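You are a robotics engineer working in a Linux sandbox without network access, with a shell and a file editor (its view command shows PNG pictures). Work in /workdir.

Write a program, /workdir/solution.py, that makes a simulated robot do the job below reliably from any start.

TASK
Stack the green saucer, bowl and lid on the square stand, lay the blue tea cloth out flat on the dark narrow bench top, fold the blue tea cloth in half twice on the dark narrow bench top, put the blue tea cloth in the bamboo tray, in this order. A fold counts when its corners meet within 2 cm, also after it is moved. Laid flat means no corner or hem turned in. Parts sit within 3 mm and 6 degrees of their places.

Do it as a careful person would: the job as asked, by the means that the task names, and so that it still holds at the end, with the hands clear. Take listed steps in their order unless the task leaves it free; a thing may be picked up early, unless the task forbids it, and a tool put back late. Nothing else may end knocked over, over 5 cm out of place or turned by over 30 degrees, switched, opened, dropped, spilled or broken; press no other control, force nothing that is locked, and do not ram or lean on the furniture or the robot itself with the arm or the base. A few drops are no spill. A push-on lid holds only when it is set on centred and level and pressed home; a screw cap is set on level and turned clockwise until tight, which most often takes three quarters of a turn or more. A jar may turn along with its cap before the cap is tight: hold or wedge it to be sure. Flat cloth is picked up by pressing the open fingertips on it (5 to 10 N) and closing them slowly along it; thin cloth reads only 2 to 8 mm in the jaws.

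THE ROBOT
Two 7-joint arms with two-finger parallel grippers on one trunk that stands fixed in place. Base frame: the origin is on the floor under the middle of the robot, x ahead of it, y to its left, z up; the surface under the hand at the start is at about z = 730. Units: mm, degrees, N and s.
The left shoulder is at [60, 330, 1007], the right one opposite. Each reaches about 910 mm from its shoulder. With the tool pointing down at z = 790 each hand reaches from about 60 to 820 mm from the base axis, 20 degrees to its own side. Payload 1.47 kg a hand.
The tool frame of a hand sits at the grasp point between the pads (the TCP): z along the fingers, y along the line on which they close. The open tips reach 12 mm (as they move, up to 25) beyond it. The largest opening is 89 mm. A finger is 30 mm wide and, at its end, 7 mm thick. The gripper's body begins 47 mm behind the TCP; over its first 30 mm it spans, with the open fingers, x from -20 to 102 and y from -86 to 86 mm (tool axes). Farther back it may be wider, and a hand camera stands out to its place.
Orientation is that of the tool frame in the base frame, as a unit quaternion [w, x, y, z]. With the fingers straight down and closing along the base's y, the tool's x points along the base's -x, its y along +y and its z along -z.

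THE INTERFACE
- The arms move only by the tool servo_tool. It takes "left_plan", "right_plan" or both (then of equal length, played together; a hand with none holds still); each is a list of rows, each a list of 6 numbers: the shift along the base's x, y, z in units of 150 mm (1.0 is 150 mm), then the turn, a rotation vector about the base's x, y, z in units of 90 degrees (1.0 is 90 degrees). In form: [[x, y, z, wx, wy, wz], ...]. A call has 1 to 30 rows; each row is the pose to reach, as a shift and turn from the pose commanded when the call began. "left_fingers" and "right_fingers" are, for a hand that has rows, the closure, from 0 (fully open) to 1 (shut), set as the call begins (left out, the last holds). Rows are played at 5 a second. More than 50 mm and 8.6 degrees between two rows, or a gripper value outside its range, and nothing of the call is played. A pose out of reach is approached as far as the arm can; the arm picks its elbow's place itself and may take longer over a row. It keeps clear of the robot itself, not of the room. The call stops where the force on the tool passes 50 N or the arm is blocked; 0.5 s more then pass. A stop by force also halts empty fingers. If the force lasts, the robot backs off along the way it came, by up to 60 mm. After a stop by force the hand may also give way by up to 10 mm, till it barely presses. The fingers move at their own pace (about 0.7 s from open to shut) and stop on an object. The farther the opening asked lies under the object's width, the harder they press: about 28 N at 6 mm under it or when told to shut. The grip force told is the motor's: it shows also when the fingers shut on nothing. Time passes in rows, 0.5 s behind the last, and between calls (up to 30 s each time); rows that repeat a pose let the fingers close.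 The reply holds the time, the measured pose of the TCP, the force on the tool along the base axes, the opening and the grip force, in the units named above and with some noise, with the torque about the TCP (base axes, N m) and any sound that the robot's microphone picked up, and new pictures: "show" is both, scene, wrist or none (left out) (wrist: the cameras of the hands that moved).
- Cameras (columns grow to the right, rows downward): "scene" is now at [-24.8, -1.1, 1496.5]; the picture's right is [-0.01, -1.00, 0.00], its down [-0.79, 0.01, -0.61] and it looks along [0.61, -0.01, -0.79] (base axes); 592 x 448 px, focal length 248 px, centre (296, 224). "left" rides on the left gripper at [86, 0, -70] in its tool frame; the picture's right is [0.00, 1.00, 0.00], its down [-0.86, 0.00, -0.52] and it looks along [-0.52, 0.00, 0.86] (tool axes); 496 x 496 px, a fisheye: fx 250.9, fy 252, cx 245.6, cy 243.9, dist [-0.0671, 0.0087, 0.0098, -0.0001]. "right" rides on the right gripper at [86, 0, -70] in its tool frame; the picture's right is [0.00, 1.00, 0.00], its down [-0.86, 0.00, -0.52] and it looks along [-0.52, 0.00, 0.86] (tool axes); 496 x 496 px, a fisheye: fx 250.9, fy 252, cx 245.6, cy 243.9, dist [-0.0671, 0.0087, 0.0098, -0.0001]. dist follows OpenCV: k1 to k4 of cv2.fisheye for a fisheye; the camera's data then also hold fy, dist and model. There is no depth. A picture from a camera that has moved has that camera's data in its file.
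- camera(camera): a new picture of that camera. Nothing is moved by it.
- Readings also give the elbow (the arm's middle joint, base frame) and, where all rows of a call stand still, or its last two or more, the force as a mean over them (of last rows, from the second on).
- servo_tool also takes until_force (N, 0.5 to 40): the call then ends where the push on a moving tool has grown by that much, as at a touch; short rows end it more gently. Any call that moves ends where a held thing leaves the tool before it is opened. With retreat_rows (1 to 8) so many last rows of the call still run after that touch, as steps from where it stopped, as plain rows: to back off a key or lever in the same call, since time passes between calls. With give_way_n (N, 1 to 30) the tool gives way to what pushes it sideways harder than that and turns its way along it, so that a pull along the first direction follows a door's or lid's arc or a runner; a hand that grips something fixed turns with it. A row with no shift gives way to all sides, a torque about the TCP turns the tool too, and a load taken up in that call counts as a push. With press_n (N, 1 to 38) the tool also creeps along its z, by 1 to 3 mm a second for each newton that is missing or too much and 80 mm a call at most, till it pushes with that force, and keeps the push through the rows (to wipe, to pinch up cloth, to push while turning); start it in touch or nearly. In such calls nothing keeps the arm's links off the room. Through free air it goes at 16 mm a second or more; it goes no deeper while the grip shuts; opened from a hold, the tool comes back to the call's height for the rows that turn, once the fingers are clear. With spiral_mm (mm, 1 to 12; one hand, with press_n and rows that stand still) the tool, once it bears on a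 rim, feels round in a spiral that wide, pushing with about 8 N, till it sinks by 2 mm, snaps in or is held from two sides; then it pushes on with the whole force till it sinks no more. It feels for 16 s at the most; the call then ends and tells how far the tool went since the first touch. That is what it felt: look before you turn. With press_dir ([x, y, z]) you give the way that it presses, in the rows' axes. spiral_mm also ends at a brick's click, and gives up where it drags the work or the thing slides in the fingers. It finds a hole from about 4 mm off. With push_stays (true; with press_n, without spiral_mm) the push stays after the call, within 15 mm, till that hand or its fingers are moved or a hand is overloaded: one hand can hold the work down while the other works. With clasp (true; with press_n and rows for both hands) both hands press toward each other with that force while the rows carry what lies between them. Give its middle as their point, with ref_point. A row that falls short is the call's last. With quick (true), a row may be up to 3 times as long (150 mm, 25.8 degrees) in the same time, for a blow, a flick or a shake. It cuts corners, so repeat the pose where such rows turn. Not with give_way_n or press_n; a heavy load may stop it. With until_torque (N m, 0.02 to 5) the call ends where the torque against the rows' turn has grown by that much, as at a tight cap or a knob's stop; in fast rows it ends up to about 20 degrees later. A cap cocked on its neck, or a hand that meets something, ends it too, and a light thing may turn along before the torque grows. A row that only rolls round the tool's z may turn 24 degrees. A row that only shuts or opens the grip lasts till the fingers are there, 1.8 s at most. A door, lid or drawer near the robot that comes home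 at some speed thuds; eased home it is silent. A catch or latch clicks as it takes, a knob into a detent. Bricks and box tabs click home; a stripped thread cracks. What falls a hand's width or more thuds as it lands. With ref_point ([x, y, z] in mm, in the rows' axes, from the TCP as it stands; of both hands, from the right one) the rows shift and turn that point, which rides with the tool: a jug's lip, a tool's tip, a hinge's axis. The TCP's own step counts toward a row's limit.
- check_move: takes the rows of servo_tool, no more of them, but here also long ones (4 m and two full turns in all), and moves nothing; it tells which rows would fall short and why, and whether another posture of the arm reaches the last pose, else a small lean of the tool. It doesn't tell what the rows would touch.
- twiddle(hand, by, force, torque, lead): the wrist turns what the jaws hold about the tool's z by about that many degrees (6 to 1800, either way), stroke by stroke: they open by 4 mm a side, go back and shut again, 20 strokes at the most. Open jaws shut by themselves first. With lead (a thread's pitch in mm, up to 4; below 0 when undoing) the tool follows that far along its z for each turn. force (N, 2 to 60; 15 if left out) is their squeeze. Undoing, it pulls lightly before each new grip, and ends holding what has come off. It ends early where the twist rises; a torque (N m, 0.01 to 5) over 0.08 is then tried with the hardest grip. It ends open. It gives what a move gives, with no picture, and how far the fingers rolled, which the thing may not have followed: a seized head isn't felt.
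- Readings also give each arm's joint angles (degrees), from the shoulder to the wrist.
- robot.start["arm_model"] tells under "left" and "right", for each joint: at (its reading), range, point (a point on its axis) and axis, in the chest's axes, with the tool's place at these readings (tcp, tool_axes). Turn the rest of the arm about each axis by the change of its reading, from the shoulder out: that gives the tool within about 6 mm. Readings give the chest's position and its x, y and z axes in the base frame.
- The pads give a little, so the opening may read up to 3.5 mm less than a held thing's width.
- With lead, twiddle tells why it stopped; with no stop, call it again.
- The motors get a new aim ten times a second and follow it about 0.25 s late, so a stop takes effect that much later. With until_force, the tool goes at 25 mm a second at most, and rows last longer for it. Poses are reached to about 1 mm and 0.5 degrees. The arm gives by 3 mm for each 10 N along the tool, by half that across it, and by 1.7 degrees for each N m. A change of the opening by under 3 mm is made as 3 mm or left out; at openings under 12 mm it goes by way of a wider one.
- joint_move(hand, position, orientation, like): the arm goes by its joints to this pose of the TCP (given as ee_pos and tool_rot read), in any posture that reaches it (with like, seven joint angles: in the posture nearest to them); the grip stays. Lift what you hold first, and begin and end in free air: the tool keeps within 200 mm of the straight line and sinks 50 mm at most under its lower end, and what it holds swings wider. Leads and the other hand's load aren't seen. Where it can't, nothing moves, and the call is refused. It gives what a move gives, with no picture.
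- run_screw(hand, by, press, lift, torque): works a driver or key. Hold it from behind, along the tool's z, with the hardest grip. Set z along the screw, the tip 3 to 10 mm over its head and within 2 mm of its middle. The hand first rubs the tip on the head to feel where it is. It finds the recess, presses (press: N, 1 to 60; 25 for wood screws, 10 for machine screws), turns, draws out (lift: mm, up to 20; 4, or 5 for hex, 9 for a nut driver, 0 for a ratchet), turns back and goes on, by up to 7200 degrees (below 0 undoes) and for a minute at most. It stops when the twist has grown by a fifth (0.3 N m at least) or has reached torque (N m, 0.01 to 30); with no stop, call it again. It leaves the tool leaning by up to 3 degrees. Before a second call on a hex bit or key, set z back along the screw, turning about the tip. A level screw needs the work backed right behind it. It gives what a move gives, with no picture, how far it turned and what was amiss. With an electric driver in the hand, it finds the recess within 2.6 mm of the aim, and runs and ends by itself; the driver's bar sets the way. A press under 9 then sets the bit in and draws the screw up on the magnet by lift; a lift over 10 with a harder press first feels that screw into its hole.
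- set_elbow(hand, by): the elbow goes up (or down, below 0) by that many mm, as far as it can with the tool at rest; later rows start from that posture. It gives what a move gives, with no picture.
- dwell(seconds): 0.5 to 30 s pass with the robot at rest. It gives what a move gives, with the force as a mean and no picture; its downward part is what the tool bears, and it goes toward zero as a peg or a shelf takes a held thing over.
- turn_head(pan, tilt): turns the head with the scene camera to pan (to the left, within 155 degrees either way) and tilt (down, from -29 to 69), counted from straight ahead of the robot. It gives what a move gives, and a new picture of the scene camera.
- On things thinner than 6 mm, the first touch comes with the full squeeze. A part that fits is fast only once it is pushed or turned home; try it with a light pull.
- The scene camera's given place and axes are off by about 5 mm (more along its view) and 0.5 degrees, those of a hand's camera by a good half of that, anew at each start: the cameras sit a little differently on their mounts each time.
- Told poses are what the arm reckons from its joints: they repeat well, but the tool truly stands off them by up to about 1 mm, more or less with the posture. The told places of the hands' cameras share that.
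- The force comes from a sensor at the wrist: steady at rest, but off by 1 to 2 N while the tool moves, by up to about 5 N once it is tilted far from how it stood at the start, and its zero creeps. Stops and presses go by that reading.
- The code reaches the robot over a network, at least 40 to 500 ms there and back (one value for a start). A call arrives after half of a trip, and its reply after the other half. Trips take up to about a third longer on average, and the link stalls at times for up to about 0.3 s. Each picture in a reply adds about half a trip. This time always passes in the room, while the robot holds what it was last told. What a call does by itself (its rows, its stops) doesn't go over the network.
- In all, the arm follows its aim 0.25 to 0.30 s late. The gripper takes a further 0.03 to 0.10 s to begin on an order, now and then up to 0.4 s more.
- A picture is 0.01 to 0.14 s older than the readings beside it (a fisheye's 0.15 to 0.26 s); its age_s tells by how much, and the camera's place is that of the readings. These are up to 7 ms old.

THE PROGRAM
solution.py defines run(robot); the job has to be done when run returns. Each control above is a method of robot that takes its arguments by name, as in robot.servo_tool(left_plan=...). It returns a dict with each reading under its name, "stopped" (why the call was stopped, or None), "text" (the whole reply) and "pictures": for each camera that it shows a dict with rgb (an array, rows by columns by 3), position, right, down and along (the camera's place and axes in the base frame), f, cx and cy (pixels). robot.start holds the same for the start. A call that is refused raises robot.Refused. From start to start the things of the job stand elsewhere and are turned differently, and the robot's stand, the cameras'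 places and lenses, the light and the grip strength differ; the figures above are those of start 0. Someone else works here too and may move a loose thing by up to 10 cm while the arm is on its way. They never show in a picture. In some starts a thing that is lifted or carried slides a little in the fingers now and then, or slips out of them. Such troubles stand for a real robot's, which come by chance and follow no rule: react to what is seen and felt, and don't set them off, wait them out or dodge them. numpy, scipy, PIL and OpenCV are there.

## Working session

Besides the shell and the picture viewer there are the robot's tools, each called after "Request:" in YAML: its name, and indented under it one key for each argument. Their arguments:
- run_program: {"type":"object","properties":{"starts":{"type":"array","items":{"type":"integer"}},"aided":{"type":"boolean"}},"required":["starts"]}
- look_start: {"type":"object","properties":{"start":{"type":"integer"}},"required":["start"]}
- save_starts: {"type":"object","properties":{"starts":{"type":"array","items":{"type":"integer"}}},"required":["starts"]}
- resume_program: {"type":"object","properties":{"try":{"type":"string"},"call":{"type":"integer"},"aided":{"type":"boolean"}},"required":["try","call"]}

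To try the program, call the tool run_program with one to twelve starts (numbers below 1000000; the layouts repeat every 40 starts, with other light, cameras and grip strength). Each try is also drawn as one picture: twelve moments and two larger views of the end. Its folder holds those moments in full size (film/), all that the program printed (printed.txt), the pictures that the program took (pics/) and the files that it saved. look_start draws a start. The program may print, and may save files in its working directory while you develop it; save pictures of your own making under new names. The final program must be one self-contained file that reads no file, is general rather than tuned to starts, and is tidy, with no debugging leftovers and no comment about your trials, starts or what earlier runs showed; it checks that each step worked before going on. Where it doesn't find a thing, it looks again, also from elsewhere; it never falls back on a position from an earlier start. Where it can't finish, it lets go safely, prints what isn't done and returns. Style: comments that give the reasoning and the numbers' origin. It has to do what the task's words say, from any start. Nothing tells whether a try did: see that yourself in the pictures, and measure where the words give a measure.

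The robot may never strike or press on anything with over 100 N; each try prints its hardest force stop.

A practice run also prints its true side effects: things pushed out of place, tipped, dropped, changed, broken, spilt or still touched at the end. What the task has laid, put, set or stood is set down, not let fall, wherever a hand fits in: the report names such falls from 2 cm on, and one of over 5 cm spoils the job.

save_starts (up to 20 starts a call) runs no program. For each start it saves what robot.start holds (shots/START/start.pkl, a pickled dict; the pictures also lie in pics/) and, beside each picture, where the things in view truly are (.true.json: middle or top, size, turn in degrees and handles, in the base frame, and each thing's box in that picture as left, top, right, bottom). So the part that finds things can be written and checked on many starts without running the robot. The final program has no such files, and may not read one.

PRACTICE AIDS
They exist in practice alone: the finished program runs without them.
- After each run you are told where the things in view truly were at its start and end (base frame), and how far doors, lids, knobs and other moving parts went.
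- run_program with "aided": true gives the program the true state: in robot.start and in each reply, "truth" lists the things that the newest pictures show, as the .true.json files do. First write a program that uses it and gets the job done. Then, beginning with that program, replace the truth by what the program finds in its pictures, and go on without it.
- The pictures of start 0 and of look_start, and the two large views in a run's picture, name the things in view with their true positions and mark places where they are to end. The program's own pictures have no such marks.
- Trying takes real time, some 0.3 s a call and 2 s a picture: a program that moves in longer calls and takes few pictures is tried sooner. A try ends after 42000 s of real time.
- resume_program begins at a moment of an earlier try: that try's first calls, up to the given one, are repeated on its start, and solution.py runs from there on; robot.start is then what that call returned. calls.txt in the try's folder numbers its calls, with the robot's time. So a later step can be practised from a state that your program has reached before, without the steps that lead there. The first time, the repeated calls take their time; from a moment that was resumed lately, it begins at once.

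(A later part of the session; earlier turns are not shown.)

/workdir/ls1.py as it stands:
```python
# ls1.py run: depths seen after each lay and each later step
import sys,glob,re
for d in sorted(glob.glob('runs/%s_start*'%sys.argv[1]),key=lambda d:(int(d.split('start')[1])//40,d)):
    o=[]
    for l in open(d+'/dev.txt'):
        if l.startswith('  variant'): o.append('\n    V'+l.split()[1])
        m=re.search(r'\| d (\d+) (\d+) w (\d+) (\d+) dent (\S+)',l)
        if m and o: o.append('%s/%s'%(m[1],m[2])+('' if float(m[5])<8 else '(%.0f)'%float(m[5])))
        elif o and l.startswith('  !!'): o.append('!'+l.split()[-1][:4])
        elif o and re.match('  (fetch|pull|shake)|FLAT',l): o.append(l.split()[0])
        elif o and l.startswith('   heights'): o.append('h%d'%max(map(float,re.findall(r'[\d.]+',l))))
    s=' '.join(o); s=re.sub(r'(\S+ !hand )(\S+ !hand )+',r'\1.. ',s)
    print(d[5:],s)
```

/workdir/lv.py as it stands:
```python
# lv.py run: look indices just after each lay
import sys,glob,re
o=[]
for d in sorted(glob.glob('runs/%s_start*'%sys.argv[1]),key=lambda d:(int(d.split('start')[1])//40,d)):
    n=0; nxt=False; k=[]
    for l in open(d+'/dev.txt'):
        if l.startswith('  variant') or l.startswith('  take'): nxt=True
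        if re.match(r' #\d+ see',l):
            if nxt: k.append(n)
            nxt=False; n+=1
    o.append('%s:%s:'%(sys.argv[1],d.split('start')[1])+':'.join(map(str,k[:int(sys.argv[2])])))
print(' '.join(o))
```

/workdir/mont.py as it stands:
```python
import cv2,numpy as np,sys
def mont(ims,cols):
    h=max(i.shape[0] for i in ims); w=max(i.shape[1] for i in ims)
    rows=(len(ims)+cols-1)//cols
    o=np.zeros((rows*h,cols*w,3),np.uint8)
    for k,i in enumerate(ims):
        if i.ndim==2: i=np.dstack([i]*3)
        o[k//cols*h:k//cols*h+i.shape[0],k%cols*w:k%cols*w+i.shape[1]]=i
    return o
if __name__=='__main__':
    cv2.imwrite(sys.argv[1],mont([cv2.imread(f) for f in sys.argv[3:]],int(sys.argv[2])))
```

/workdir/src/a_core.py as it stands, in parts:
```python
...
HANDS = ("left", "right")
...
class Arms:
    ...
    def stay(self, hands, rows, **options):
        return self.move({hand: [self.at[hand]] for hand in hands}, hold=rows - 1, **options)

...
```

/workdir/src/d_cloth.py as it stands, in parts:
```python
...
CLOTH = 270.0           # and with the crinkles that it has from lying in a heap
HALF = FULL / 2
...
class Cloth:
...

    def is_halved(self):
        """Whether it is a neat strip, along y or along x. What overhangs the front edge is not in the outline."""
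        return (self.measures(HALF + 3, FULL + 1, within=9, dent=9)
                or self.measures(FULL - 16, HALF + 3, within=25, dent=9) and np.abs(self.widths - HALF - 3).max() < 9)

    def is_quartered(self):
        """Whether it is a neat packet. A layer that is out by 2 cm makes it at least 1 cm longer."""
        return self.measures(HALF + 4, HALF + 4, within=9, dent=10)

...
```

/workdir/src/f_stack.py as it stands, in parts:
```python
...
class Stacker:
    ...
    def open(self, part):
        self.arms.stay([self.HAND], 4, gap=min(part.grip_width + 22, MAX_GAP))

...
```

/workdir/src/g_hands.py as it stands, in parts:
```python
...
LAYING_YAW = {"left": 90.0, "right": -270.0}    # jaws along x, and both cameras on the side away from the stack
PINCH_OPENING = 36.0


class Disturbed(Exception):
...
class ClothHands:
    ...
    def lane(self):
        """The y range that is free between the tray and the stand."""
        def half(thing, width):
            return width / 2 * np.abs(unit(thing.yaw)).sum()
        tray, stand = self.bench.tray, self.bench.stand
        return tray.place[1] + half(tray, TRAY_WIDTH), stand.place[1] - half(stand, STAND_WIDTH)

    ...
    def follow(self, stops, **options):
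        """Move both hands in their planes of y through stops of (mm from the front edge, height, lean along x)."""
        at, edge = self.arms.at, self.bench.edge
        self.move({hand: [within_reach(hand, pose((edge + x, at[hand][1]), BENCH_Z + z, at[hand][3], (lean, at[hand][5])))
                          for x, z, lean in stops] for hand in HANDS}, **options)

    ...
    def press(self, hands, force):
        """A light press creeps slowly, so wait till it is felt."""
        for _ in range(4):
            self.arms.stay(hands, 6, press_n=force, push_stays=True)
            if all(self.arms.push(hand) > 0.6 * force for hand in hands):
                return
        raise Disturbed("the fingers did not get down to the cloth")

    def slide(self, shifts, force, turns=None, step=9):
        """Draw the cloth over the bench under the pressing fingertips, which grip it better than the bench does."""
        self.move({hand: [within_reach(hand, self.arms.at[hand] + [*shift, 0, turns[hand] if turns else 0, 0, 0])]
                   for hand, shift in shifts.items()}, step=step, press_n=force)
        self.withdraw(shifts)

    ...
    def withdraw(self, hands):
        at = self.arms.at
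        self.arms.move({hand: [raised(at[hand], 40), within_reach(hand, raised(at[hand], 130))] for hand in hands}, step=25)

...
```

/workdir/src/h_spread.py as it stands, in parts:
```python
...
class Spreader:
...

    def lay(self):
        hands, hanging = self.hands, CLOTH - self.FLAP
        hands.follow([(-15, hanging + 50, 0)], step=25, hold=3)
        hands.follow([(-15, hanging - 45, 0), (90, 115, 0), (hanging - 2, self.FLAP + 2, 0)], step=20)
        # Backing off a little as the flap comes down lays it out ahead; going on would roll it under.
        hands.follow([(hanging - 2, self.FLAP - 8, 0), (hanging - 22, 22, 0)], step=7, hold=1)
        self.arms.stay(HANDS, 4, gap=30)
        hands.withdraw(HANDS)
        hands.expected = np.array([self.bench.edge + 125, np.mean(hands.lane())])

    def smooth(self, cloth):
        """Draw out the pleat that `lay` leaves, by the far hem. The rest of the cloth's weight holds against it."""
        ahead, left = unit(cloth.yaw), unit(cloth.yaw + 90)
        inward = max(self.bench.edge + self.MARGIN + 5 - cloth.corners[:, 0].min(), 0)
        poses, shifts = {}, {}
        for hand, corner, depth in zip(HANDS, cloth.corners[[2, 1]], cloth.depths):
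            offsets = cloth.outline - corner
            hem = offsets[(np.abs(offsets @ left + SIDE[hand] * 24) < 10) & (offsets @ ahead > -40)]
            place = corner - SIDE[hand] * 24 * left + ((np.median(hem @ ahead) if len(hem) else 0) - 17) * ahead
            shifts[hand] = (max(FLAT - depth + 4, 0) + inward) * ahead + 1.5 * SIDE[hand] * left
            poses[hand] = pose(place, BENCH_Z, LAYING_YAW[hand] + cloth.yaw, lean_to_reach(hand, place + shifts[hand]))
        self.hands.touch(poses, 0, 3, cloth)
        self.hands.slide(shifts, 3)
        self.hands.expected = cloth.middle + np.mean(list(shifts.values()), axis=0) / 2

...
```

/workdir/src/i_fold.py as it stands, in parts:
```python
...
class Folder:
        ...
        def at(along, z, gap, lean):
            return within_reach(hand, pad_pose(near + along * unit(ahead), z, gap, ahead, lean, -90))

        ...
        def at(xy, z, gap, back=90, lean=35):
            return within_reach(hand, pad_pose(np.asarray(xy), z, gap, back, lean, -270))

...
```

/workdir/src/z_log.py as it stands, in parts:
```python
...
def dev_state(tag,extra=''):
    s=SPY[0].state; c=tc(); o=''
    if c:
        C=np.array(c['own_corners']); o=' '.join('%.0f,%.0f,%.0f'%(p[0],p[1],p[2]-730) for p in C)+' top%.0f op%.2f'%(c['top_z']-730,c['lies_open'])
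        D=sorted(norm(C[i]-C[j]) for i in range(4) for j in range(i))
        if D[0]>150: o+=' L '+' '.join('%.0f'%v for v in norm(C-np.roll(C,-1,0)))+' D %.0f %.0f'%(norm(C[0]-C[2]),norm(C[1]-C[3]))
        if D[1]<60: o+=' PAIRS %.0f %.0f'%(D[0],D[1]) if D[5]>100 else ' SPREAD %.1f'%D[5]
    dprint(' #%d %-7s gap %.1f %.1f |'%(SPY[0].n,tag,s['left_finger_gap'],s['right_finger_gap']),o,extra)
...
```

Request:
run_program:
  starts: [19,59,99,139,9,49,89,129]
  aided: true

```text
start 19: the program ran to its end; ended at 432 s after 161 calls; force stops 0; side effects: none; picture: runs/072_start19/film.png
truly, at the start (base frame, mm): square brewing stand middle [527.0, 270.0, 737.0], turned 154.0 degrees; green saucer middle [593.0, 427.0, 739.0], turned -41.0 degrees; brewing bowl middle [472.0, 437.0, 753.0], turned -167.0 degrees; brewing bowl lid middle [387.0, 337.0, 743.0], turned -55.0 degrees; blue tea cloth middle [616.0, 57.0, 747.0], its own corners [[601.0, 7.0, 731.0], [590.0, 117.0, 731.0], [721.0, 119.0, 731.0], [605.0, -67.0, 731.0]], 33% lying open; dark narrow bench top top [574.0, -215.0, 730.0], turned -90.0 degrees; cloth tray top [550.0, -205.0, 735.0], turned -90.0 degrees; bamboo tray middle [550.0, -205.0, 739.0], turned -90.0 degrees; upper lantern storey middle [460.0, -405.0, 750.0], turned -90.0 degrees
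truly, at the end (base frame, mm): square brewing stand middle [527.0, 270.0, 737.0], turned 154.0 degrees; green saucer middle [593.0, 427.0, 739.0], turned -41.0 degrees; brewing bowl middle [472.0, 437.0, 753.0], turned -167.0 degrees; brewing bowl lid middle [387.0, 337.0, 743.0], turned -55.0 degrees; blue tea cloth middle [525.0, 45.0, 731.0], its own corners [[661.0, -92.0, 732.0], [388.0, -84.0, 731.0], [392.0, 185.0, 731.0], [663.0, 170.0, 731.0]], 99% lying open; dark narrow bench top top [574.0, -215.0, 730.0], turned -90.0 degrees; cloth tray top [550.0, -205.0, 735.0], turned -90.0 degrees; upper lantern storey middle [460.0, -405.0, 750.0], turned -90.0 degrees; lantern floor middle [460.0, -505.0, 745.0], turned -90.0 degrees; large lantern roof middle [585.0, -450.0, 753.0], turned -90.0 degrees; bamboo tray middle [550.0, -205.0, 739.0], turned -90.0 degrees; frog finial middle [450.0, -620.0, 746.0], turned -90.0 degrees; finished pagoda lantern middle [728.0, -480.0, 869.0], turned -90.0 degrees; lantern plinth middle [590.0, -630.0, 748.0], turned -90.0 degrees; red candle middle [460.0, -740.0, 742.0], turned -90.0 degrees

start 59: the program ran to its end; ended at 403 s after 153 calls; force stops 0; side effects: none; picture: runs/072_start59/film.png
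truly, at the start (base frame, mm): square brewing stand middle [527.0, 270.0, 737.0], turned 154.0 degrees; green saucer middle [593.0, 427.0, 739.0], turned -41.0 degrees; brewing bowl middle [472.0, 437.0, 753.0], turned -167.0 degrees; brewing bowl lid middle [387.0, 337.0, 743.0], turned -55.0 degrees; blue tea cloth middle [616.0, 56.0, 747.0], its own corners [[601.0, 6.0, 731.0], [590.0, 117.0, 731.0], [721.0, 118.0, 731.0], [605.0, -68.0, 731.0]], 33% lying open; dark narrow bench top top [574.0, -215.0, 730.0], turned -90.0 degrees; cloth tray top [550.0, -205.0, 735.0], turned -90.0 degrees; bamboo tray middle [550.0, -205.0, 739.0], turned -90.0 degrees
truly, at the end (base frame, mm): square brewing stand middle [527.0, 270.0, 737.0], turned 154.0 degrees; green saucer middle [593.0, 427.0, 739.0], turned -41.0 degrees; brewing bowl middle [472.0, 437.0, 753.0], turned -167.0 degrees; brewing bowl lid middle [387.0, 337.0, 743.0], turned -55.0 degrees; blue tea cloth middle [513.0, 41.0, 731.0], its own corners [[372.0, -94.0, 731.0], [381.0, 179.0, 731.0], [653.0, 175.0, 731.0], [648.0, -95.0, 731.0]], 99% lying open; dark narrow bench top top [574.0, -215.0, 730.0], turned -90.0 degrees; cloth tray top [550.0, -205.0, 735.0], turned -90.0 degrees; upper lantern storey middle [460.0, -405.0, 750.0], turned -90.0 degrees; lantern floor middle [460.0, -505.0, 745.0], turned -90.0 degrees; large lantern roof middle [585.0, -450.0, 753.0], turned -90.0 degrees; bamboo tray middle [550.0, -205.0, 739.0], turned -90.0 degrees; frog finial middle [450.0, -620.0, 746.0], turned -90.0 degrees; finished pagoda lantern middle [727.0, -480.0, 869.0], turned -90.0 degrees; lantern plinth middle [589.0, -630.0, 748.0], turned -90.0 degrees; red candle middle [460.0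, -740.0, 742.0], turned -90.0 degrees

start 99: the program ran to its end; ended at 388 s after 150 calls; force stops 0; side effects: none; picture: runs/072_start99/film.png
truly, at the start (base frame, mm): square brewing stand middle [527.0, 270.0, 737.0], turned 154.0 degrees; green saucer middle [593.0, 427.0, 739.0], turned -41.0 degrees; brewing bowl middle [472.0, 437.0, 753.0], turned -167.0 degrees; brewing bowl lid middle [387.0, 337.0, 743.0], turned -55.0 degrees; blue tea cloth middle [616.0, 56.0, 747.0], its own corners [[601.0, 6.0, 731.0], [590.0, 117.0, 731.0], [721.0, 118.0, 731.0], [605.0, -68.0, 731.0]], 33% lying open; dark narrow bench top top [574.0, -215.0, 730.0], turned -90.0 degrees; cloth tray top [550.0, -205.0, 735.0], turned -90.0 degrees; bamboo tray middle [550.0, -205.0, 739.0], turned -90.0 degrees; lotus bud middle [477.0, 762.0, 796.0], turned -90.0 degrees; small pink petal middle [338.0, 747.0, 769.0], turned 0.0 degrees; upper lantern storey middle [460.0, -405.0, 750.0], turned -90.0 degrees
truly, at the end (base frame, mm): square brewing stand middle [527.0, 270.0, 737.0], turned 154.0 degrees; green saucer middle [593.0, 427.0, 739.0], turned -41.0 degrees; brewing bowl middle [472.0, 437.0, 753.0], turned -167.0 degrees; brewing bowl lid middle [387.0, 337.0, 743.0], turned -55.0 degrees; blue tea cloth middle [524.0, 31.0, 732.0], its own corners [[395.0, -110.0, 731.0], [401.0, 166.0, 731.0], [613.0, 175.0, 731.0], [645.0, -89.0, 731.0]], 83% lying open; dark narrow bench top top [574.0, -215.0, 730.0], turned -90.0 degrees; cloth tray top [550.0, -205.0, 735.0], turned -90.0 degrees; upper lantern storey middle [460.0, -405.0, 750.0], turned -90.0 degrees; lantern floor middle [460.0, -505.0, 745.0], turned -90.0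 degrees; large lantern roof middle [585.0, -450.0, 753.0], turned -90.0 degrees; bamboo tray middle [550.0, -205.0, 739.0], turned -90.0 degrees; frog finial middle [450.0, -620.0, 746.0], turned -90.0 degrees; finished pagoda lantern middle [727.0, -480.0, 869.0], turned -90.0 degrees; lantern plinth middle [589.0, -630.0, 748.0], turned -90.0 degrees; red candle middle [460.0, -740.0, 742.0], turned -90.0 degrees

start 139: the program ran to its end; ended at 396 s after 150 calls; force stops 0; side effects: none; picture: runs/072_start139/film.png
truly, at the start (base frame, mm): square brewing stand middle [527.0, 270.0, 737.0], turned 154.0 degrees; green saucer middle [593.0, 427.0, 739.0], turned -41.0 degrees; brewing bowl middle [472.0, 437.0, 753.0], turned -167.0 degrees; brewing bowl lid middle [387.0, 337.0, 743.0], turned -55.0 degrees; blue tea cloth middle [616.0, 57.0, 747.0], its own corners [[601.0, 7.0, 731.0], [590.0, 117.0, 731.0], [721.0, 119.0, 731.0], [605.0, -67.0, 731.0]], 33% lying open; dark narrow bench top top [574.0, -215.0, 730.0], turned -90.0 degrees; cloth tray top [550.0, -205.0, 735.0], turned -90.0 degrees; bamboo tray middle [550.0, -205.0, 739.0], turned -90.0 degrees; upper lantern storey middle [460.0, -405.0, 750.0], turned -90.0 degrees
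truly, at the end (base frame, mm): square brewing stand middle [527.0, 270.0, 737.0], turned 154.0 degrees; green saucer middle [593.0, 427.0, 739.0], turned -41.0 degrees; brewing bowl middle [472.0, 437.0, 753.0], turned -167.0 degrees; brewing bowl lid middle [387.0, 337.0, 743.0], turned -55.0 degrees; blue tea cloth middle [515.0, 48.0, 732.0], its own corners [[372.0, -83.0, 731.0], [394.0, 189.0, 731.0], [652.0, 179.0, 731.0], [646.0, -90.0, 731.0]], 96% lying open; dark narrow bench top top [574.0, -215.0, 730.0], turned -90.0 degrees; cloth tray top [550.0, -205.0, 735.0], turned -90.0 degrees; upper lantern storey middle [460.0, -405.0, 750.0], turned -90.0 degrees; lantern floor middle [460.0, -505.0, 745.0], turned -90.0 degrees; large lantern roof middle [585.0, -450.0, 753.0], turned -90.0 degrees; bamboo tray middle [550.0, -205.0, 739.0], turned -90.0 degrees; frog finial middle [450.0, -620.0, 746.0], turned -90.0 degrees; finished pagoda lantern middle [728.0, -480.0, 869.0], turned -90.0 degrees; lantern plinth middle [590.0, -630.0, 748.0], turned -90.0 degrees; red candle middle [460.0, -740.0, 742.0], turned -90.0 degrees

start 9: the program ran to its end; ended at 469 s after 177 calls; force stops 0; side effects: none; picture: runs/072_start9/film.png
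truly, at the start (base frame, mm): square brewing stand middle [678.0, 211.0, 737.0], turned 95.0 degrees; green saucer middle [724.0, 374.0, 739.0], turned -124.0 degrees; brewing bowl middle [523.0, 362.0, 753.0], turned 172.0 degrees; brewing bowl lid middle [522.0, 214.0, 743.0], turned 133.0 degrees; blue tea cloth middle [675.0, 5.0, 747.0], its own corners [[670.0, -41.0, 731.0], [666.0, 62.0, 731.0], [746.0, 94.0, 731.0], [693.0, -123.0, 731.0]], 31% lying open; dark narrow bench top top [624.0, -265.0, 730.0], turned -90.0 degrees; cloth tray top [600.0, -255.0, 735.0], turned -90.0 degrees; bamboo tray middle [600.0, -255.0, 739.0], turned -90.0 degrees; upper lantern storey middle [510.0, -455.0, 750.0], turned -90.0 degrees
truly, at the end (base frame, mm): square brewing stand middle [678.0, 211.0, 737.0], turned 95.0 degrees; green saucer middle [724.0, 374.0, 739.0], turned -124.0 degrees; brewing bowl middle [523.0, 362.0, 753.0], turned 172.0 degrees; brewing bowl lid middle [522.0, 214.0, 743.0], turned 133.0 degrees; blue tea cloth middle [566.0, -7.0, 732.0], its own corners [[709.0, 124.0, 731.0], [699.0, -141.0, 731.0], [426.0, -137.0, 731.0], [436.0, 130.0, 740.0]], 98% lying open; dark narrow bench top top [624.0, -265.0, 730.0], turned -90.0 degrees; cloth tray top [600.0, -255.0, 735.0], turned -90.0 degrees; upper lantern storey middle [510.0, -455.0, 750.0], turned -90.0 degrees; lantern floor middle [510.0, -555.0, 745.0], turned -90.0 degrees; bamboo tray middle [600.0, -255.0, 739.0], turned -90.0 degrees; large lantern roof middle [635.0, -500.0, 753.0], turned -90.0 degrees; frog finial middle [500.0, -670.0, 746.0], turned -90.0 degrees; finished pagoda lantern middle [778.0, -530.0, 869.0], turned -90.0 degrees

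start 49: the program ran to its end; ended at 406 s after 164 calls; force stops 0; side effects: none; picture: runs/072_start49/film.png
truly, at the start (base frame, mm): square brewing stand middle [678.0, 211.0, 737.0], turned 95.0 degrees; green saucer middle [724.0, 374.0, 739.0], turned -124.0 degrees; brewing bowl middle [523.0, 362.0, 753.0], turned 172.0 degrees; brewing bowl lid middle [522.0, 214.0, 743.0], turned 133.0 degrees; blue tea cloth middle [675.0, 5.0, 747.0], its own corners [[670.0, -41.0, 731.0], [666.0, 62.0, 731.0], [746.0, 94.0, 731.0], [693.0, -123.0, 731.0]], 31% lying open; dark narrow bench top top [624.0, -265.0, 730.0], turned -90.0 degrees; cloth tray top [600.0, -255.0, 735.0], turned -90.0 degrees; bamboo tray middle [600.0, -255.0, 739.0], turned -90.0 degrees; upper lantern storey middle [510.0, -455.0, 750.0], turned -90.0 degrees
truly, at the end (base frame, mm): square brewing stand middle [678.0, 211.0, 737.0], turned 95.0 degrees; green saucer middle [724.0, 374.0, 739.0], turned -124.0 degrees; brewing bowl middle [523.0, 362.0, 753.0], turned 172.0 degrees; brewing bowl lid middle [522.0, 214.0, 743.0], turned 133.0 degrees; blue tea cloth middle [576.0, -8.0, 731.0], its own corners [[451.0, -155.0, 731.0], [434.0, 117.0, 731.0], [705.0, 131.0, 731.0], [715.0, -140.0, 731.0]], 98% lying open; dark narrow bench top top [624.0, -265.0, 730.0], turned -90.0 degrees; cloth tray top [600.0, -255.0, 735.0], turned -90.0 degrees; upper lantern storey middle [510.0, -455.0, 750.0], turned -90.0 degrees; lantern floor middle [510.0, -555.0, 745.0], turned -90.0 degrees; bamboo tray middle [600.0, -255.0, 739.0], turned -90.0 degrees; large lantern roof middle [635.0, -500.0, 753.0], turned -90.0 degrees; frog finial middle [500.0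, -670.0, 746.0], turned -90.0 degrees; finished pagoda lantern middle [778.0, -530.0, 869.0], turned -90.0 degrees

start 89: the program ran to its end; ended at 500 s after 187 calls; force stops 0; side effects: none; picture: runs/072_start89/film.png
truly, at the start (base frame, mm): square brewing stand middle [678.0, 211.0, 737.0], turned 95.0 degrees; green saucer middle [724.0, 374.0, 739.0], turned -124.0 degrees; brewing bowl middle [523.0, 362.0, 753.0], turned 172.0 degrees; brewing bowl lid middle [522.0, 214.0, 743.0], turned 133.0 degrees; blue tea cloth middle [675.0, 5.0, 747.0], its own corners [[670.0, -41.0, 731.0], [666.0, 62.0, 731.0], [746.0, 94.0, 731.0], [693.0, -123.0, 731.0]], 31% lying open; dark narrow bench top top [624.0, -265.0, 730.0], turned -90.0 degrees; cloth tray top [600.0, -255.0, 735.0], turned -90.0 degrees; bamboo tray middle [600.0, -255.0, 739.0], turned -90.0 degrees; upper lantern storey middle [510.0, -455.0, 750.0], turned -90.0 degrees
truly, at the end (base frame, mm): square brewing stand middle [678.0, 211.0, 737.0], turned 95.0 degrees; green saucer middle [724.0, 374.0, 739.0], turned -124.0 degrees; brewing bowl middle [523.0, 362.0, 753.0], turned 172.0 degrees; brewing bowl lid middle [522.0, 214.0, 743.0], turned 133.0 degrees; blue tea cloth middle [577.0, -12.0, 733.0], its own corners [[445.0, 124.0, 731.0], [708.0, 100.0, 731.0], [709.0, -136.0, 731.0], [451.0, -147.0, 737.0]], 87% lying open; dark narrow bench top top [624.0, -265.0, 730.0], turned -90.0 degrees; cloth tray top [600.0, -255.0, 735.0], turned -90.0 degrees; upper lantern storey middle [510.0, -455.0, 750.0], turned -90.0 degrees; lantern floor middle [510.0, -555.0, 745.0], turned -90.0 degrees; bamboo tray middle [600.0, -255.0, 739.0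], turned -90.0 degrees; large lantern roof middle [635.0, -500.0, 753.0], turned -90.0 degrees; frog finial middle [500.0, -670.0, 746.0], turned -90.0 degrees; finished pagoda lantern middle [778.0, -530.0, 869.0], turned -90.0 degrees

start 129: the program ran to its end; ended at 454 s after 167 calls; force stops 0; side effects: none; picture: runs/072_start129/film.png
truly, at the start (base frame, mm): square brewing stand middle [678.0, 211.0, 737.0], turned 95.0 degrees; green saucer middle [724.0, 373.0, 739.0], turned -124.0 degrees; brewing bowl middle [523.0, 362.0, 753.0], turned 172.0 degrees; brewing bowl lid middle [522.0, 214.0, 743.0], turned 133.0 degrees; blue tea cloth middle [675.0, 5.0, 747.0], its own corners [[670.0, -41.0, 731.0], [666.0, 62.0, 731.0], [746.0, 94.0, 731.0], [693.0, -123.0, 731.0]], 31% lying open; dark narrow bench top top [624.0, -265.0, 730.0], turned -90.0 degrees; cloth tray top [600.0, -255.0, 735.0], turned -90.0 degrees; bamboo tray middle [600.0, -255.0, 739.0], turned -90.0 degrees
truly, at the end (base frame, mm): square brewing stand middle [678.0, 211.0, 737.0], turned 95.0 degrees; green saucer middle [724.0, 373.0, 739.0], turned -124.0 degrees; brewing bowl middle [523.0, 362.0, 753.0], turned 172.0 degrees; brewing bowl lid middle [522.0, 214.0, 743.0], turned 133.0 degrees; blue tea cloth middle [571.0, -15.0, 731.0], its own corners [[715.0, -144.0, 731.0], [449.0, -156.0, 731.0], [428.0, 113.0, 731.0], [700.0, 127.0, 731.0]], 96% lying open; dark narrow bench top top [624.0, -265.0, 730.0], turned -90.0 degrees; cloth tray top [600.0, -255.0, 735.0], turned -90.0 degrees; upper lantern storey middle [510.0, -455.0, 750.0], turned -90.0 degrees; lantern floor middle [510.0, -555.0, 745.0], turned -90.0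 degrees; bamboo tray middle [600.0, -255.0, 739.0], turned -90.0 degrees; large lantern roof middle [635.0, -500.0, 753.0], turned -90.0 degrees; frog finial middle [500.0, -670.0, 746.0], turned -90.0 degrees; finished pagoda lantern middle [777.0, -530.0, 869.0], turned -90.0 degrees
```

```bash
cd /workdir; python3 ls1.py 072 | tr -d '\n' | sed 's/072_/\n/g'; python3 hv.py 10 160 $(python3 lv.py 072 5)
```

```text
start19     V0 285/257 pull 281/267     V0 247/250(20)     V0 277/267     V0 272/280(8)     V0 277/280(9)
start9     V0 253/254(12) !empt 260/257(9)     V0 274/271(13)     V0 272/262(10) !empt 276/257(11)     V0 277/282     V0 279/282
start49     V1 265/281(9)     V1 262/279     V1 274/279     V1 257/251(20) pull 269/256(9)     V1 280/274(9)
start59     V1 280/281     V1 282/280     V1 282/278     V1 278/284     V1 281/284
start89     V2 211/226(12) fetch 260/179(22) pull 253/237(22)     V2 275/282(10)     V2 277/282(8)     V2 266/244(17) pull 266/249(10)     V2 251/253(15)
start99     V2 279/281     V2 280/275     V2 279/277     V2 265/259     V2 215/250(14)
start129     V3 277/274(10) !empt 276/279(8)     V3 253/275(15)     V3 256/263(14)     V3 264/258(13)     V3 283/272
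start139     V3 278/281     V3 247/234(9)     V3 277/243(8)     V3 243/271     V3 273/285
```

View /workdir/v/a.png

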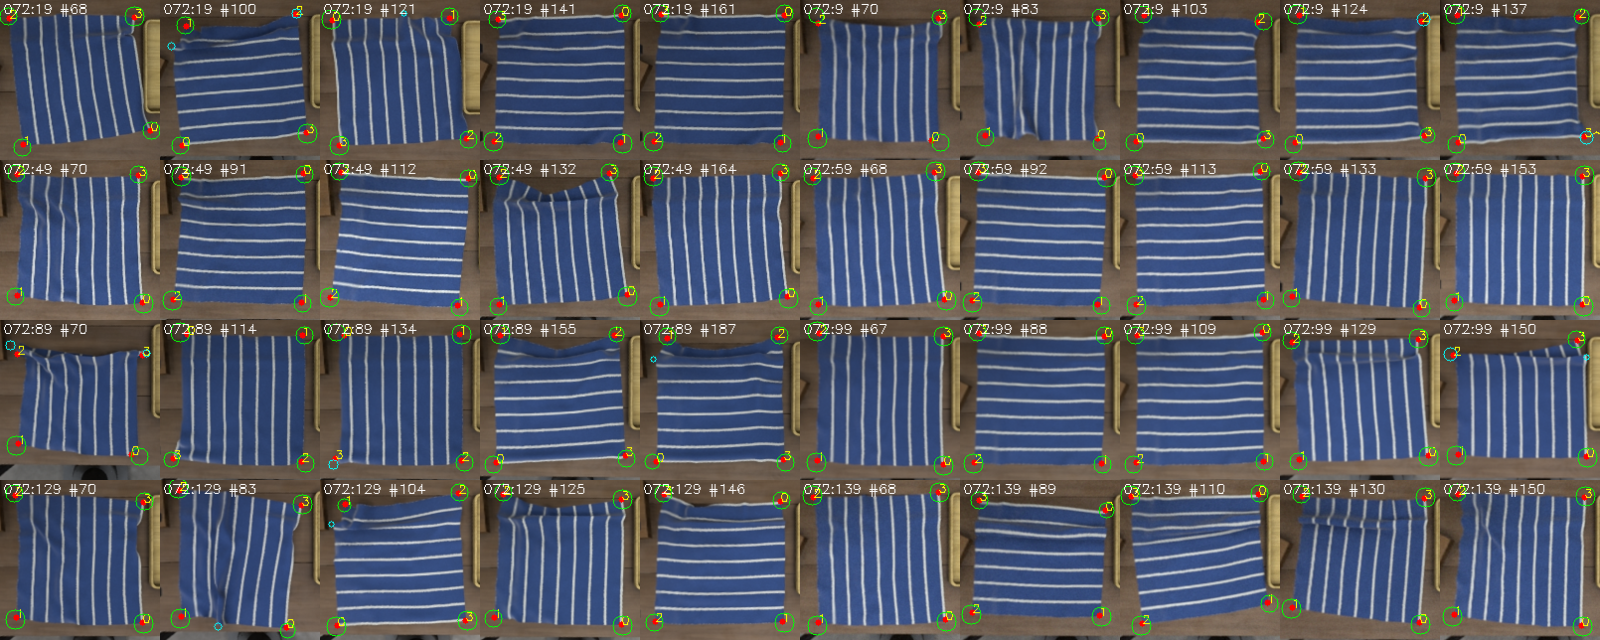

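```bash
cd /workdir; python3 - <<'E'
import re
p='src/h_spread.py'; s=open(p).read()
a=s.index('    def lay(self):'); b=s.index('    def smooth(self')
s=s[:a]+'''    def lay(self):
        """Lay the flap beyond the pinches on the front of the bench, and draw the rest up over the edge by it."""
        hands, edge = self.hands, self.bench.edge
        x = max(3, NEAREST - edge)

        def shifts(to):
            return {hand: (edge + to - self.arms.at[hand][0], 0) for hand in HANDS}

        hands.follow([(-15, CLOTH, 0)], step=25, hold=3)
        hands.follow([(-15, 110, 0), (x + 37, self.FLAP + 12, 20)], step=20)
        # Backing off as the flap comes down lays it out ahead. Only this near the edge does enough hang to take up the slack.
        hands.follow([(x + 33, self.FLAP - 4, 20), (x, 11, 20), (45, 11, 20), (50, 7, 0)], step=5, hold=1)
        hands.press(HANDS, 5)
        # The jaws stay shut till more lies on the bench than hangs. Opened under pressure, they undo their own pleats.
        hands.slide(shifts(125), 5, push_stays=True)
        self.arms.stay(HANDS, 5, gap=48, press_n=5)
        dev_state('opened')  # DEV
        hands.slide(shifts(CLOTH - self.FLAP + 30), 3)
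        hands.expected = np.array([edge + HALF + 10, np.mean(hands.lane())])

'''+s[b:]
s=s.replace('''"""Draw out the pleat that `lay` leaves, by the far hem.''','''"""Draw out a pleat by the far hem.''')
open(p,'w').write(s)
p='src/g_hands.py'; s=open(p).read()
s=s.replace('''    def slide(self, shifts, force, turns=None, step=9):''','''    def slide(self, shifts, force, turns=None, step=9, push_stays=False):''')
s=s.replace('''step=step, press_n=force)
        self.withdraw(shifts)''','''step=step, press_n=force, push_stays=push_stays)
        if not push_stays:
            self.withdraw(shifts)''')
s=s.replace('''PINCH_OPENING = 36.0
''','''PINCH_OPENING = 36.0
NEAREST = 230.0     # any nearer, a hand that leans ahead at the bench's height meets the robot's body
''')
open(p,'w').write(s)
p='src/d_cloth.py'; s=open(p).read()
a=s.index('    def is_halved(self):'); b=s.index('    def is_quartered(self)')
print(s[a:b])
E
cat ft.py; grep -n "SPREAD\|PAIRS" runs/067_start*/dev.txt | cut -c1-190 | head -60
```

```text
    def is_halved(self):
        """Whether it is a neat strip, along y or along x. What overhangs the front edge is not in the outline."""
        return (self.measures(HALF + 3, FULL + 1, within=9, dent=9)
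                or self.measures(FULL - 16, HALF + 3, within=25, dent=9) and np.abs(self.widths - HALF - 3).max() < 9)


# ft.py runs...: signed offsets of the top half against the bottom half through fold 2 and the way to the tray
import sys,glob,re,numpy as np
def corners(l):
    m=re.findall(r'(-?\d+),(-?\d+),(-?\d+)',l); return np.array(m,float) if len(m)==4 else None
for d in sorted(sum((glob.glob('runs/%s_start*'%n) for n in sys.argv[1:]),[])):
    try: L=open(d+'/dev.txt').read().split('\n')
    except FileNotFoundError: continue
    o=[]; top=None; ax=0
    for l in L:
        m=re.match(r' #(\d+) (\S+)',l); C=corners(l)
        if not m or C is None: continue
        t=m[2]
        if re.match(r'up-?\d',t): top=np.argsort(C[:,0])[:2]; bot=np.argsort(C[:,0])[2:]; ax=0; o.append('|'+t); n=0; continue
        if top is None or t in('END',): continue
        if 'SPREAD' not in l or t=='over': continue
        n+=1
        if n==2: ax=1
        off=(C[top].mean(0)-C[bot].mean(0))
        o.append('%s%+.0f,%+.0f(%s)'%('' if t=='see' else t+':',off[ax],off[1-ax],l.split('SPREAD')[1].split()[0][:-2]))
    if o: print(d[5:],' '.join(o))
runs/067_start12/dev.txt:80: #314 up      gap 1.9 1.9 | 667,-144,49 619,-133,57 627,120,48 645,125,43 top179 op0.11 PAIRS 19 50 
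runs/067_start12/dev.txt:81: #316 drawn   gap 1.9 1.9 | 459,-149,1 461,-146,3 453,123,2 451,125,1 top22 op0.48 PAIRS 3 4 
runs/067_start12/dev.txt:82: #322 see     gap 27.0 27.0 | 458,-149,1 460,-146,3 453,123,2 451,125,1 top24 op0.50 PAIRS 3 4 | d 149 132 w 286 288 dent 8.5
runs/067_start12/dev.txt:84: #324 END     gap 39.9 39.9 | 458,-149,1 460,-146,3 453,123,2 451,125,1 top24 op0.50 PAIRS 3 4 stack 1.0/0 1.0/0 1.0/0 real 1280
runs/067_start2/dev.txt:57: #250 up      gap 2.1 2.1 | 534,182,45 537,176,47 542,-97,50 543,-87,49 top183 op0.10 PAIRS 7 10 
runs/067_start2/dev.txt:58: #252 drawn   gap 2.1 2.1 | 451,184,2 453,177,1 457,-97,1 455,-87,1 top25 op0.49 PAIRS 7 10 
runs/067_start2/dev.txt:59: #258 see     gap 26.8 27.2 | 451,184,2 453,177,1 457,-97,1 455,-87,1 top14 op0.50 PAIRS 7 10 | d 142 142 w 288 284 dent 8.8
runs/067_start2/dev.txt:61: #266 see     gap 26.8 69.9 | 673,98,2 667,96,1 395,112,1 405,113,1 top14 op0.50 PAIRS 6 10 | d 274 269 w 141 140 dent 3.3
runs/067_start2/dev.txt:63: #274 see     gap 26.8 69.5 | 667,104,2 661,102,1 389,106,1 399,108,1 top14 op0.50 PAIRS 6 10 | d 268 267 w 142 139 dent 2.8
runs/067_start2/dev.txt:65: #280 up9     gap 26.8 88.0 | 667,104,2 661,102,1 388,104,3 398,106,2 top17 op0.50 PAIRS 6 10 
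runs/067_start2/dev.txt:66: #287 shut    gap 26.8 7.6 | 665,104,2 659,102,1 386,105,8 395,107,4 top14 op0.49 PAIRS 6 10 
runs/067_start2/dev.txt:67: #290 over    gap 26.8 2.1 | 665,104,2 659,102,1 651,95,33 650,100,23 top33 op0.24 SPREAD 35.2 
runs/067_start2/dev.txt:68: #295 see     gap 26.8 40.1 | 665,104,1 659,103,0 672,98,13 668,100,12 top24 op0.25 SPREAD 19.1 | d 149 146 w 149 139 dent 6.0
runs/067_start2/dev.txt:69: #307 see     gap 26.8 69.9 | 525,91,1 528,85,0 531,98,13 529,95,12 top24 op0.26 SPREAD 18.6 | d 139 145 w 146 145 dent 8.8
runs/067_start2/dev.txt:71: #316 shut    gap 26.8 2.9 | 524,97,1 526,91,0 529,104,12 527,101,11 top24 op0.25 SPREAD 17.9 
runs/067_start2/dev.txt:72: #317 in      gap 26.8 2.9 | 536,-140,7 538,-144,6 540,-138,16 538,-140,15 top28 op0.25 SPREAD 11.8 
runs/067_start2/dev.txt:73: #321 see     gap 26.8 23.9 | 536,-140,7 538,-144,6 540,-137,16 538,-140,16 top28 op0.26 SPREAD 12.4 | d 140 142 w 143 144 dent 8.8
runs/067_start2/dev.txt:75: #326 END     gap 26.8 23.9 | 536,-140,7 538,-144,6 540,-137,16 538,-140,16 top28 op0.26 SPREAD 12.4 stack 1.0/0 1.4/0 1.4/3 real 1178
runs/067_start6/dev.txt:69: #288 up      gap 2.3 2.3 | 602,-120,46 613,151,44 623,154,44 620,-119,45 top183 op0.08 PAIRS 10 18 
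runs/067_start6/dev.txt:70: #290 drawn   gap 2.3 2.3 | 448,-121,13 446,151,4 445,155,2 446,-121,1 top24 op0.50 PAIRS 5 12 
runs/067_start6/dev.txt:71: #296 see     gap 27.3 27.3 | 448,-120,13 446,151,4 445,155,2 446,-121,1 top13 op0.51 PAIRS 5 12 | d 142 142 w 281 277 dent 4.3
runs/067_start6/dev.txt:73: #304 see     gap 27.3 69.7 | 394,81,13 663,67,4 667,68,2 393,83,-1 top13 op0.51 PAIRS 5 14 | d 271 265 w 141 142 dent 3.9
runs/067_start6/dev.txt:75: #310 up12    gap 27.3 86.8 | 396,81,15 663,67,4 667,68,2 393,82,0 top15 op0.51 PAIRS 5 15 
runs/067_start6/dev.txt:76: #317 shut    gap 27.3 3.9 | 394,80,20 660,67,4 664,67,2 389,80,-2 top20 op0.50 PAIRS 4 23 
runs/067_start6/dev.txt:77: #319 over    gap 27.3 2.1 | 666,60,12 661,66,4 664,67,2 649,64,28 top29 op0.26 SPREAD 30.2 
runs/067_start6/dev.txt:78: #324 see     gap 27.3 40.0 | 666,64,2 661,66,2 664,67,1 658,66,14 top14 op0.26 SPREAD 14.6 | d 142 141 w 147 141 dent 3.7
runs/067_start6/dev.txt:79: #336 see     gap 27.3 69.9 | 525,47,2 524,42,2 523,45,1 523,39,13 top13 op0.26 SPREAD 13.7 | d 140 146 w 141 139 dent 4.3
runs/067_start6/dev.txt:81: #345 shut    gap 27.3 3.1 | 527,37,3 524,40,2 523,45,2 526,30,14 top25 op0.24 SPREAD 19.4 
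runs/067_start6/dev.txt:82: #346 in      gap 27.3 3.1 | 537,-210,8 533,-193,9 531,-190,7 536,-218,21 top30 op0.26 SPREAD 31.7 
runs/067_start6/dev.txt:83: #350 see     gap 27.3 23.9 | 537,-210,8 533,-193,9 531,-189,7 536,-217,21 top25 op0.28 SPREAD 31.7 | d 139 142 w 149 152 dent 4.1
runs/067_start6/dev.txt:85: #355 END     gap 27.3 23.9 | 537,-210,8 533,-193,9 531,-189,7 536,-217,21 top25 op0.28 SPREAD 31.7 stack 1.4/0 1.0/0 2.0/0 real 1442
runs/067_start7/dev.txt:13: #81 see     gap 40.4 88.8 | 408,-6,1 433,110,1 467,77,11 382,-29,1 top60 op0.23 PAIRS 35 48 | d 142 133 w 147 131 dent 20.7
runs/067_start7/dev.txt:19: #93 see     gap 0.0 0.0 | 392,8,1 469,126,1 446,-59,10 400,-44,1 top56 op0.30 PAIRS 49 53 | d 138 108 w 185 224 dent 16.7
runs/067_start7/dev.txt:68: #258 up      gap 2.0 2.3 | 466,159,50 450,-113,47 450,-113,50 447,149,48 top184 op0.08 PAIRS 3 22 
runs/067_start7/dev.txt:69: #260 drawn   gap 2.0 2.3 | 354,160,1 353,-116,1 356,-115,2 354,150,13 top24 op0.49 PAIRS 3 16 
runs/067_start7/dev.txt:70: #266 see     gap 26.8 27.2 | 354,160,1 353,-116,1 355,-115,2 353,150,13 top13 op0.50 PAIRS 2 16 | d 146 143 w 284 280 dent 6.3
runs/067_start7/dev.txt:72: #275 see     gap 26.8 69.9 | 563,75,1 290,77,-2 292,74,-1 553,76,13 top13 op0.50 PAIRS 4 16 | d 260 257 w 144 145 dent 4.4
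runs/067_start7/dev.txt:74: #281 up11    gap 26.8 86.1 | 563,75,1 291,76,1 295,74,2 553,76,13 top14 op0.50 PAIRS 5 16 
runs/067_start7/dev.txt:75: #288 shut    gap 26.8 2.9 | 563,75,1 292,74,11 295,74,10 553,76,13 top18 op0.49 PAIRS 3 16 
runs/067_start7/dev.txt:76: #290 over    gap 26.8 2.3 | 563,75,1 533,61,33 547,70,21 553,75,16 top33 op0.26 SPREAD 46.0 
runs/067_start7/dev.txt:77: #295 see     gap 26.8 39.6 | 563,75,1 551,75,5 554,72,6 557,77,3 top18 op0.26 SPREAD 12.6 | d 146 143 w 150 142 dent 3.3
runs/067_start7/dev.txt:78: #307 see     gap 26.8 69.9 | 428,43,1 430,31,5 432,35,6 427,36,3 top16 op0.26 SPREAD 12.8 | d 143 144 w 144 141 dent 4.1
runs/067_start7/dev.txt:80: #316 shut    gap 26.8 1.6 | 426,55,1 430,36,5 431,47,8 425,49,4 top22 op0.26 SPREAD 19.8 
runs/067_start7/dev.txt:81: #317 in      gap 26.8 1.6 | 434,-190,6 437,-214,9 442,-197,13 434,-195,11 top28 op0.26 SPREAD 24.4 
runs/067_start7/dev.txt:82: #321 see     gap 26.8 23.7 | 434,-192,6 437,-216,9 442,-200,13 433,-198,10 top26 op0.26 SPREAD 24.4 | d 141 143 w 151 142 dent 3.7
runs/067_start7/dev.txt:84: #326 END     gap 26.8 23.7 | 434,-192,6 437,-216,9 442,-200,13 433,-198,10 top26 op0.26 SPREAD 24.4 stack 0.0/0 1.0/0 2.2/0 real 1388
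runs/067_start8/dev.txt:73: #324 up      gap 1.9 1.9 | 478,-137,47 495,133,46 499,138,47 488,-136,45 top183 op0.08 PAIRS 6 10 
runs/067_start8/dev.txt:74: #326 drawn   gap 1.9 1.9 | 354,-138,5 356,138,3 356,140,1 353,-138,1 top23 op0.50 PAIRS 3 4 
runs/067_start8/dev.txt:75: #332 see     gap 26.9 26.9 | 354,-138,5 356,137,3 355,140,1 353,-138,1 top14 op0.51 PAIRS 4 4 | d 144 147 w 287 285 dent 6.3
runs/067_start8/dev.txt:77: #340 see     gap 26.9 70.1 | 288,62,5 562,48,3 565,49,1 288,63,0 top14 op0.50 PAIRS 4 5 | d 265 259 w 147 142 dent 7.1
runs/067_start8/dev.txt:79: #346 up11    gap 26.9 87.0 | 289,61,9 562,48,3 565,49,1 289,62,4 top19 op0.50 PAIRS 4 5 
runs/067_start8/dev.txt:80: #353 shut    gap 26.9 1.9 | 296,61,19 560,48,3 563,49,1 290,59,10 top24 op0.49 PAIRS 4 11 
runs/067_start8/dev.txt:81: #355 over    gap 26.9 1.9 | 564,32,20 565,46,3 568,47,1 536,46,31 top31 op0.24 SPREAD 43.9 
runs/067_start8/dev.txt:82: #360 see     gap 26.9 40.0 | 589,39,1 565,46,2 568,47,1 574,49,9 top20 op0.27 SPREAD 25.0 | d 154 147 w 151 143 dent 8.0
runs/067_start8/dev.txt:84: #362 END     gap 40.0 40.0 | 589,39,1 565,46,2 568,47,1 574,49,9 top20 op0.27 SPREAD 25.0 stack 1.0/0 2.2/0 2.2/0 real 1381
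```

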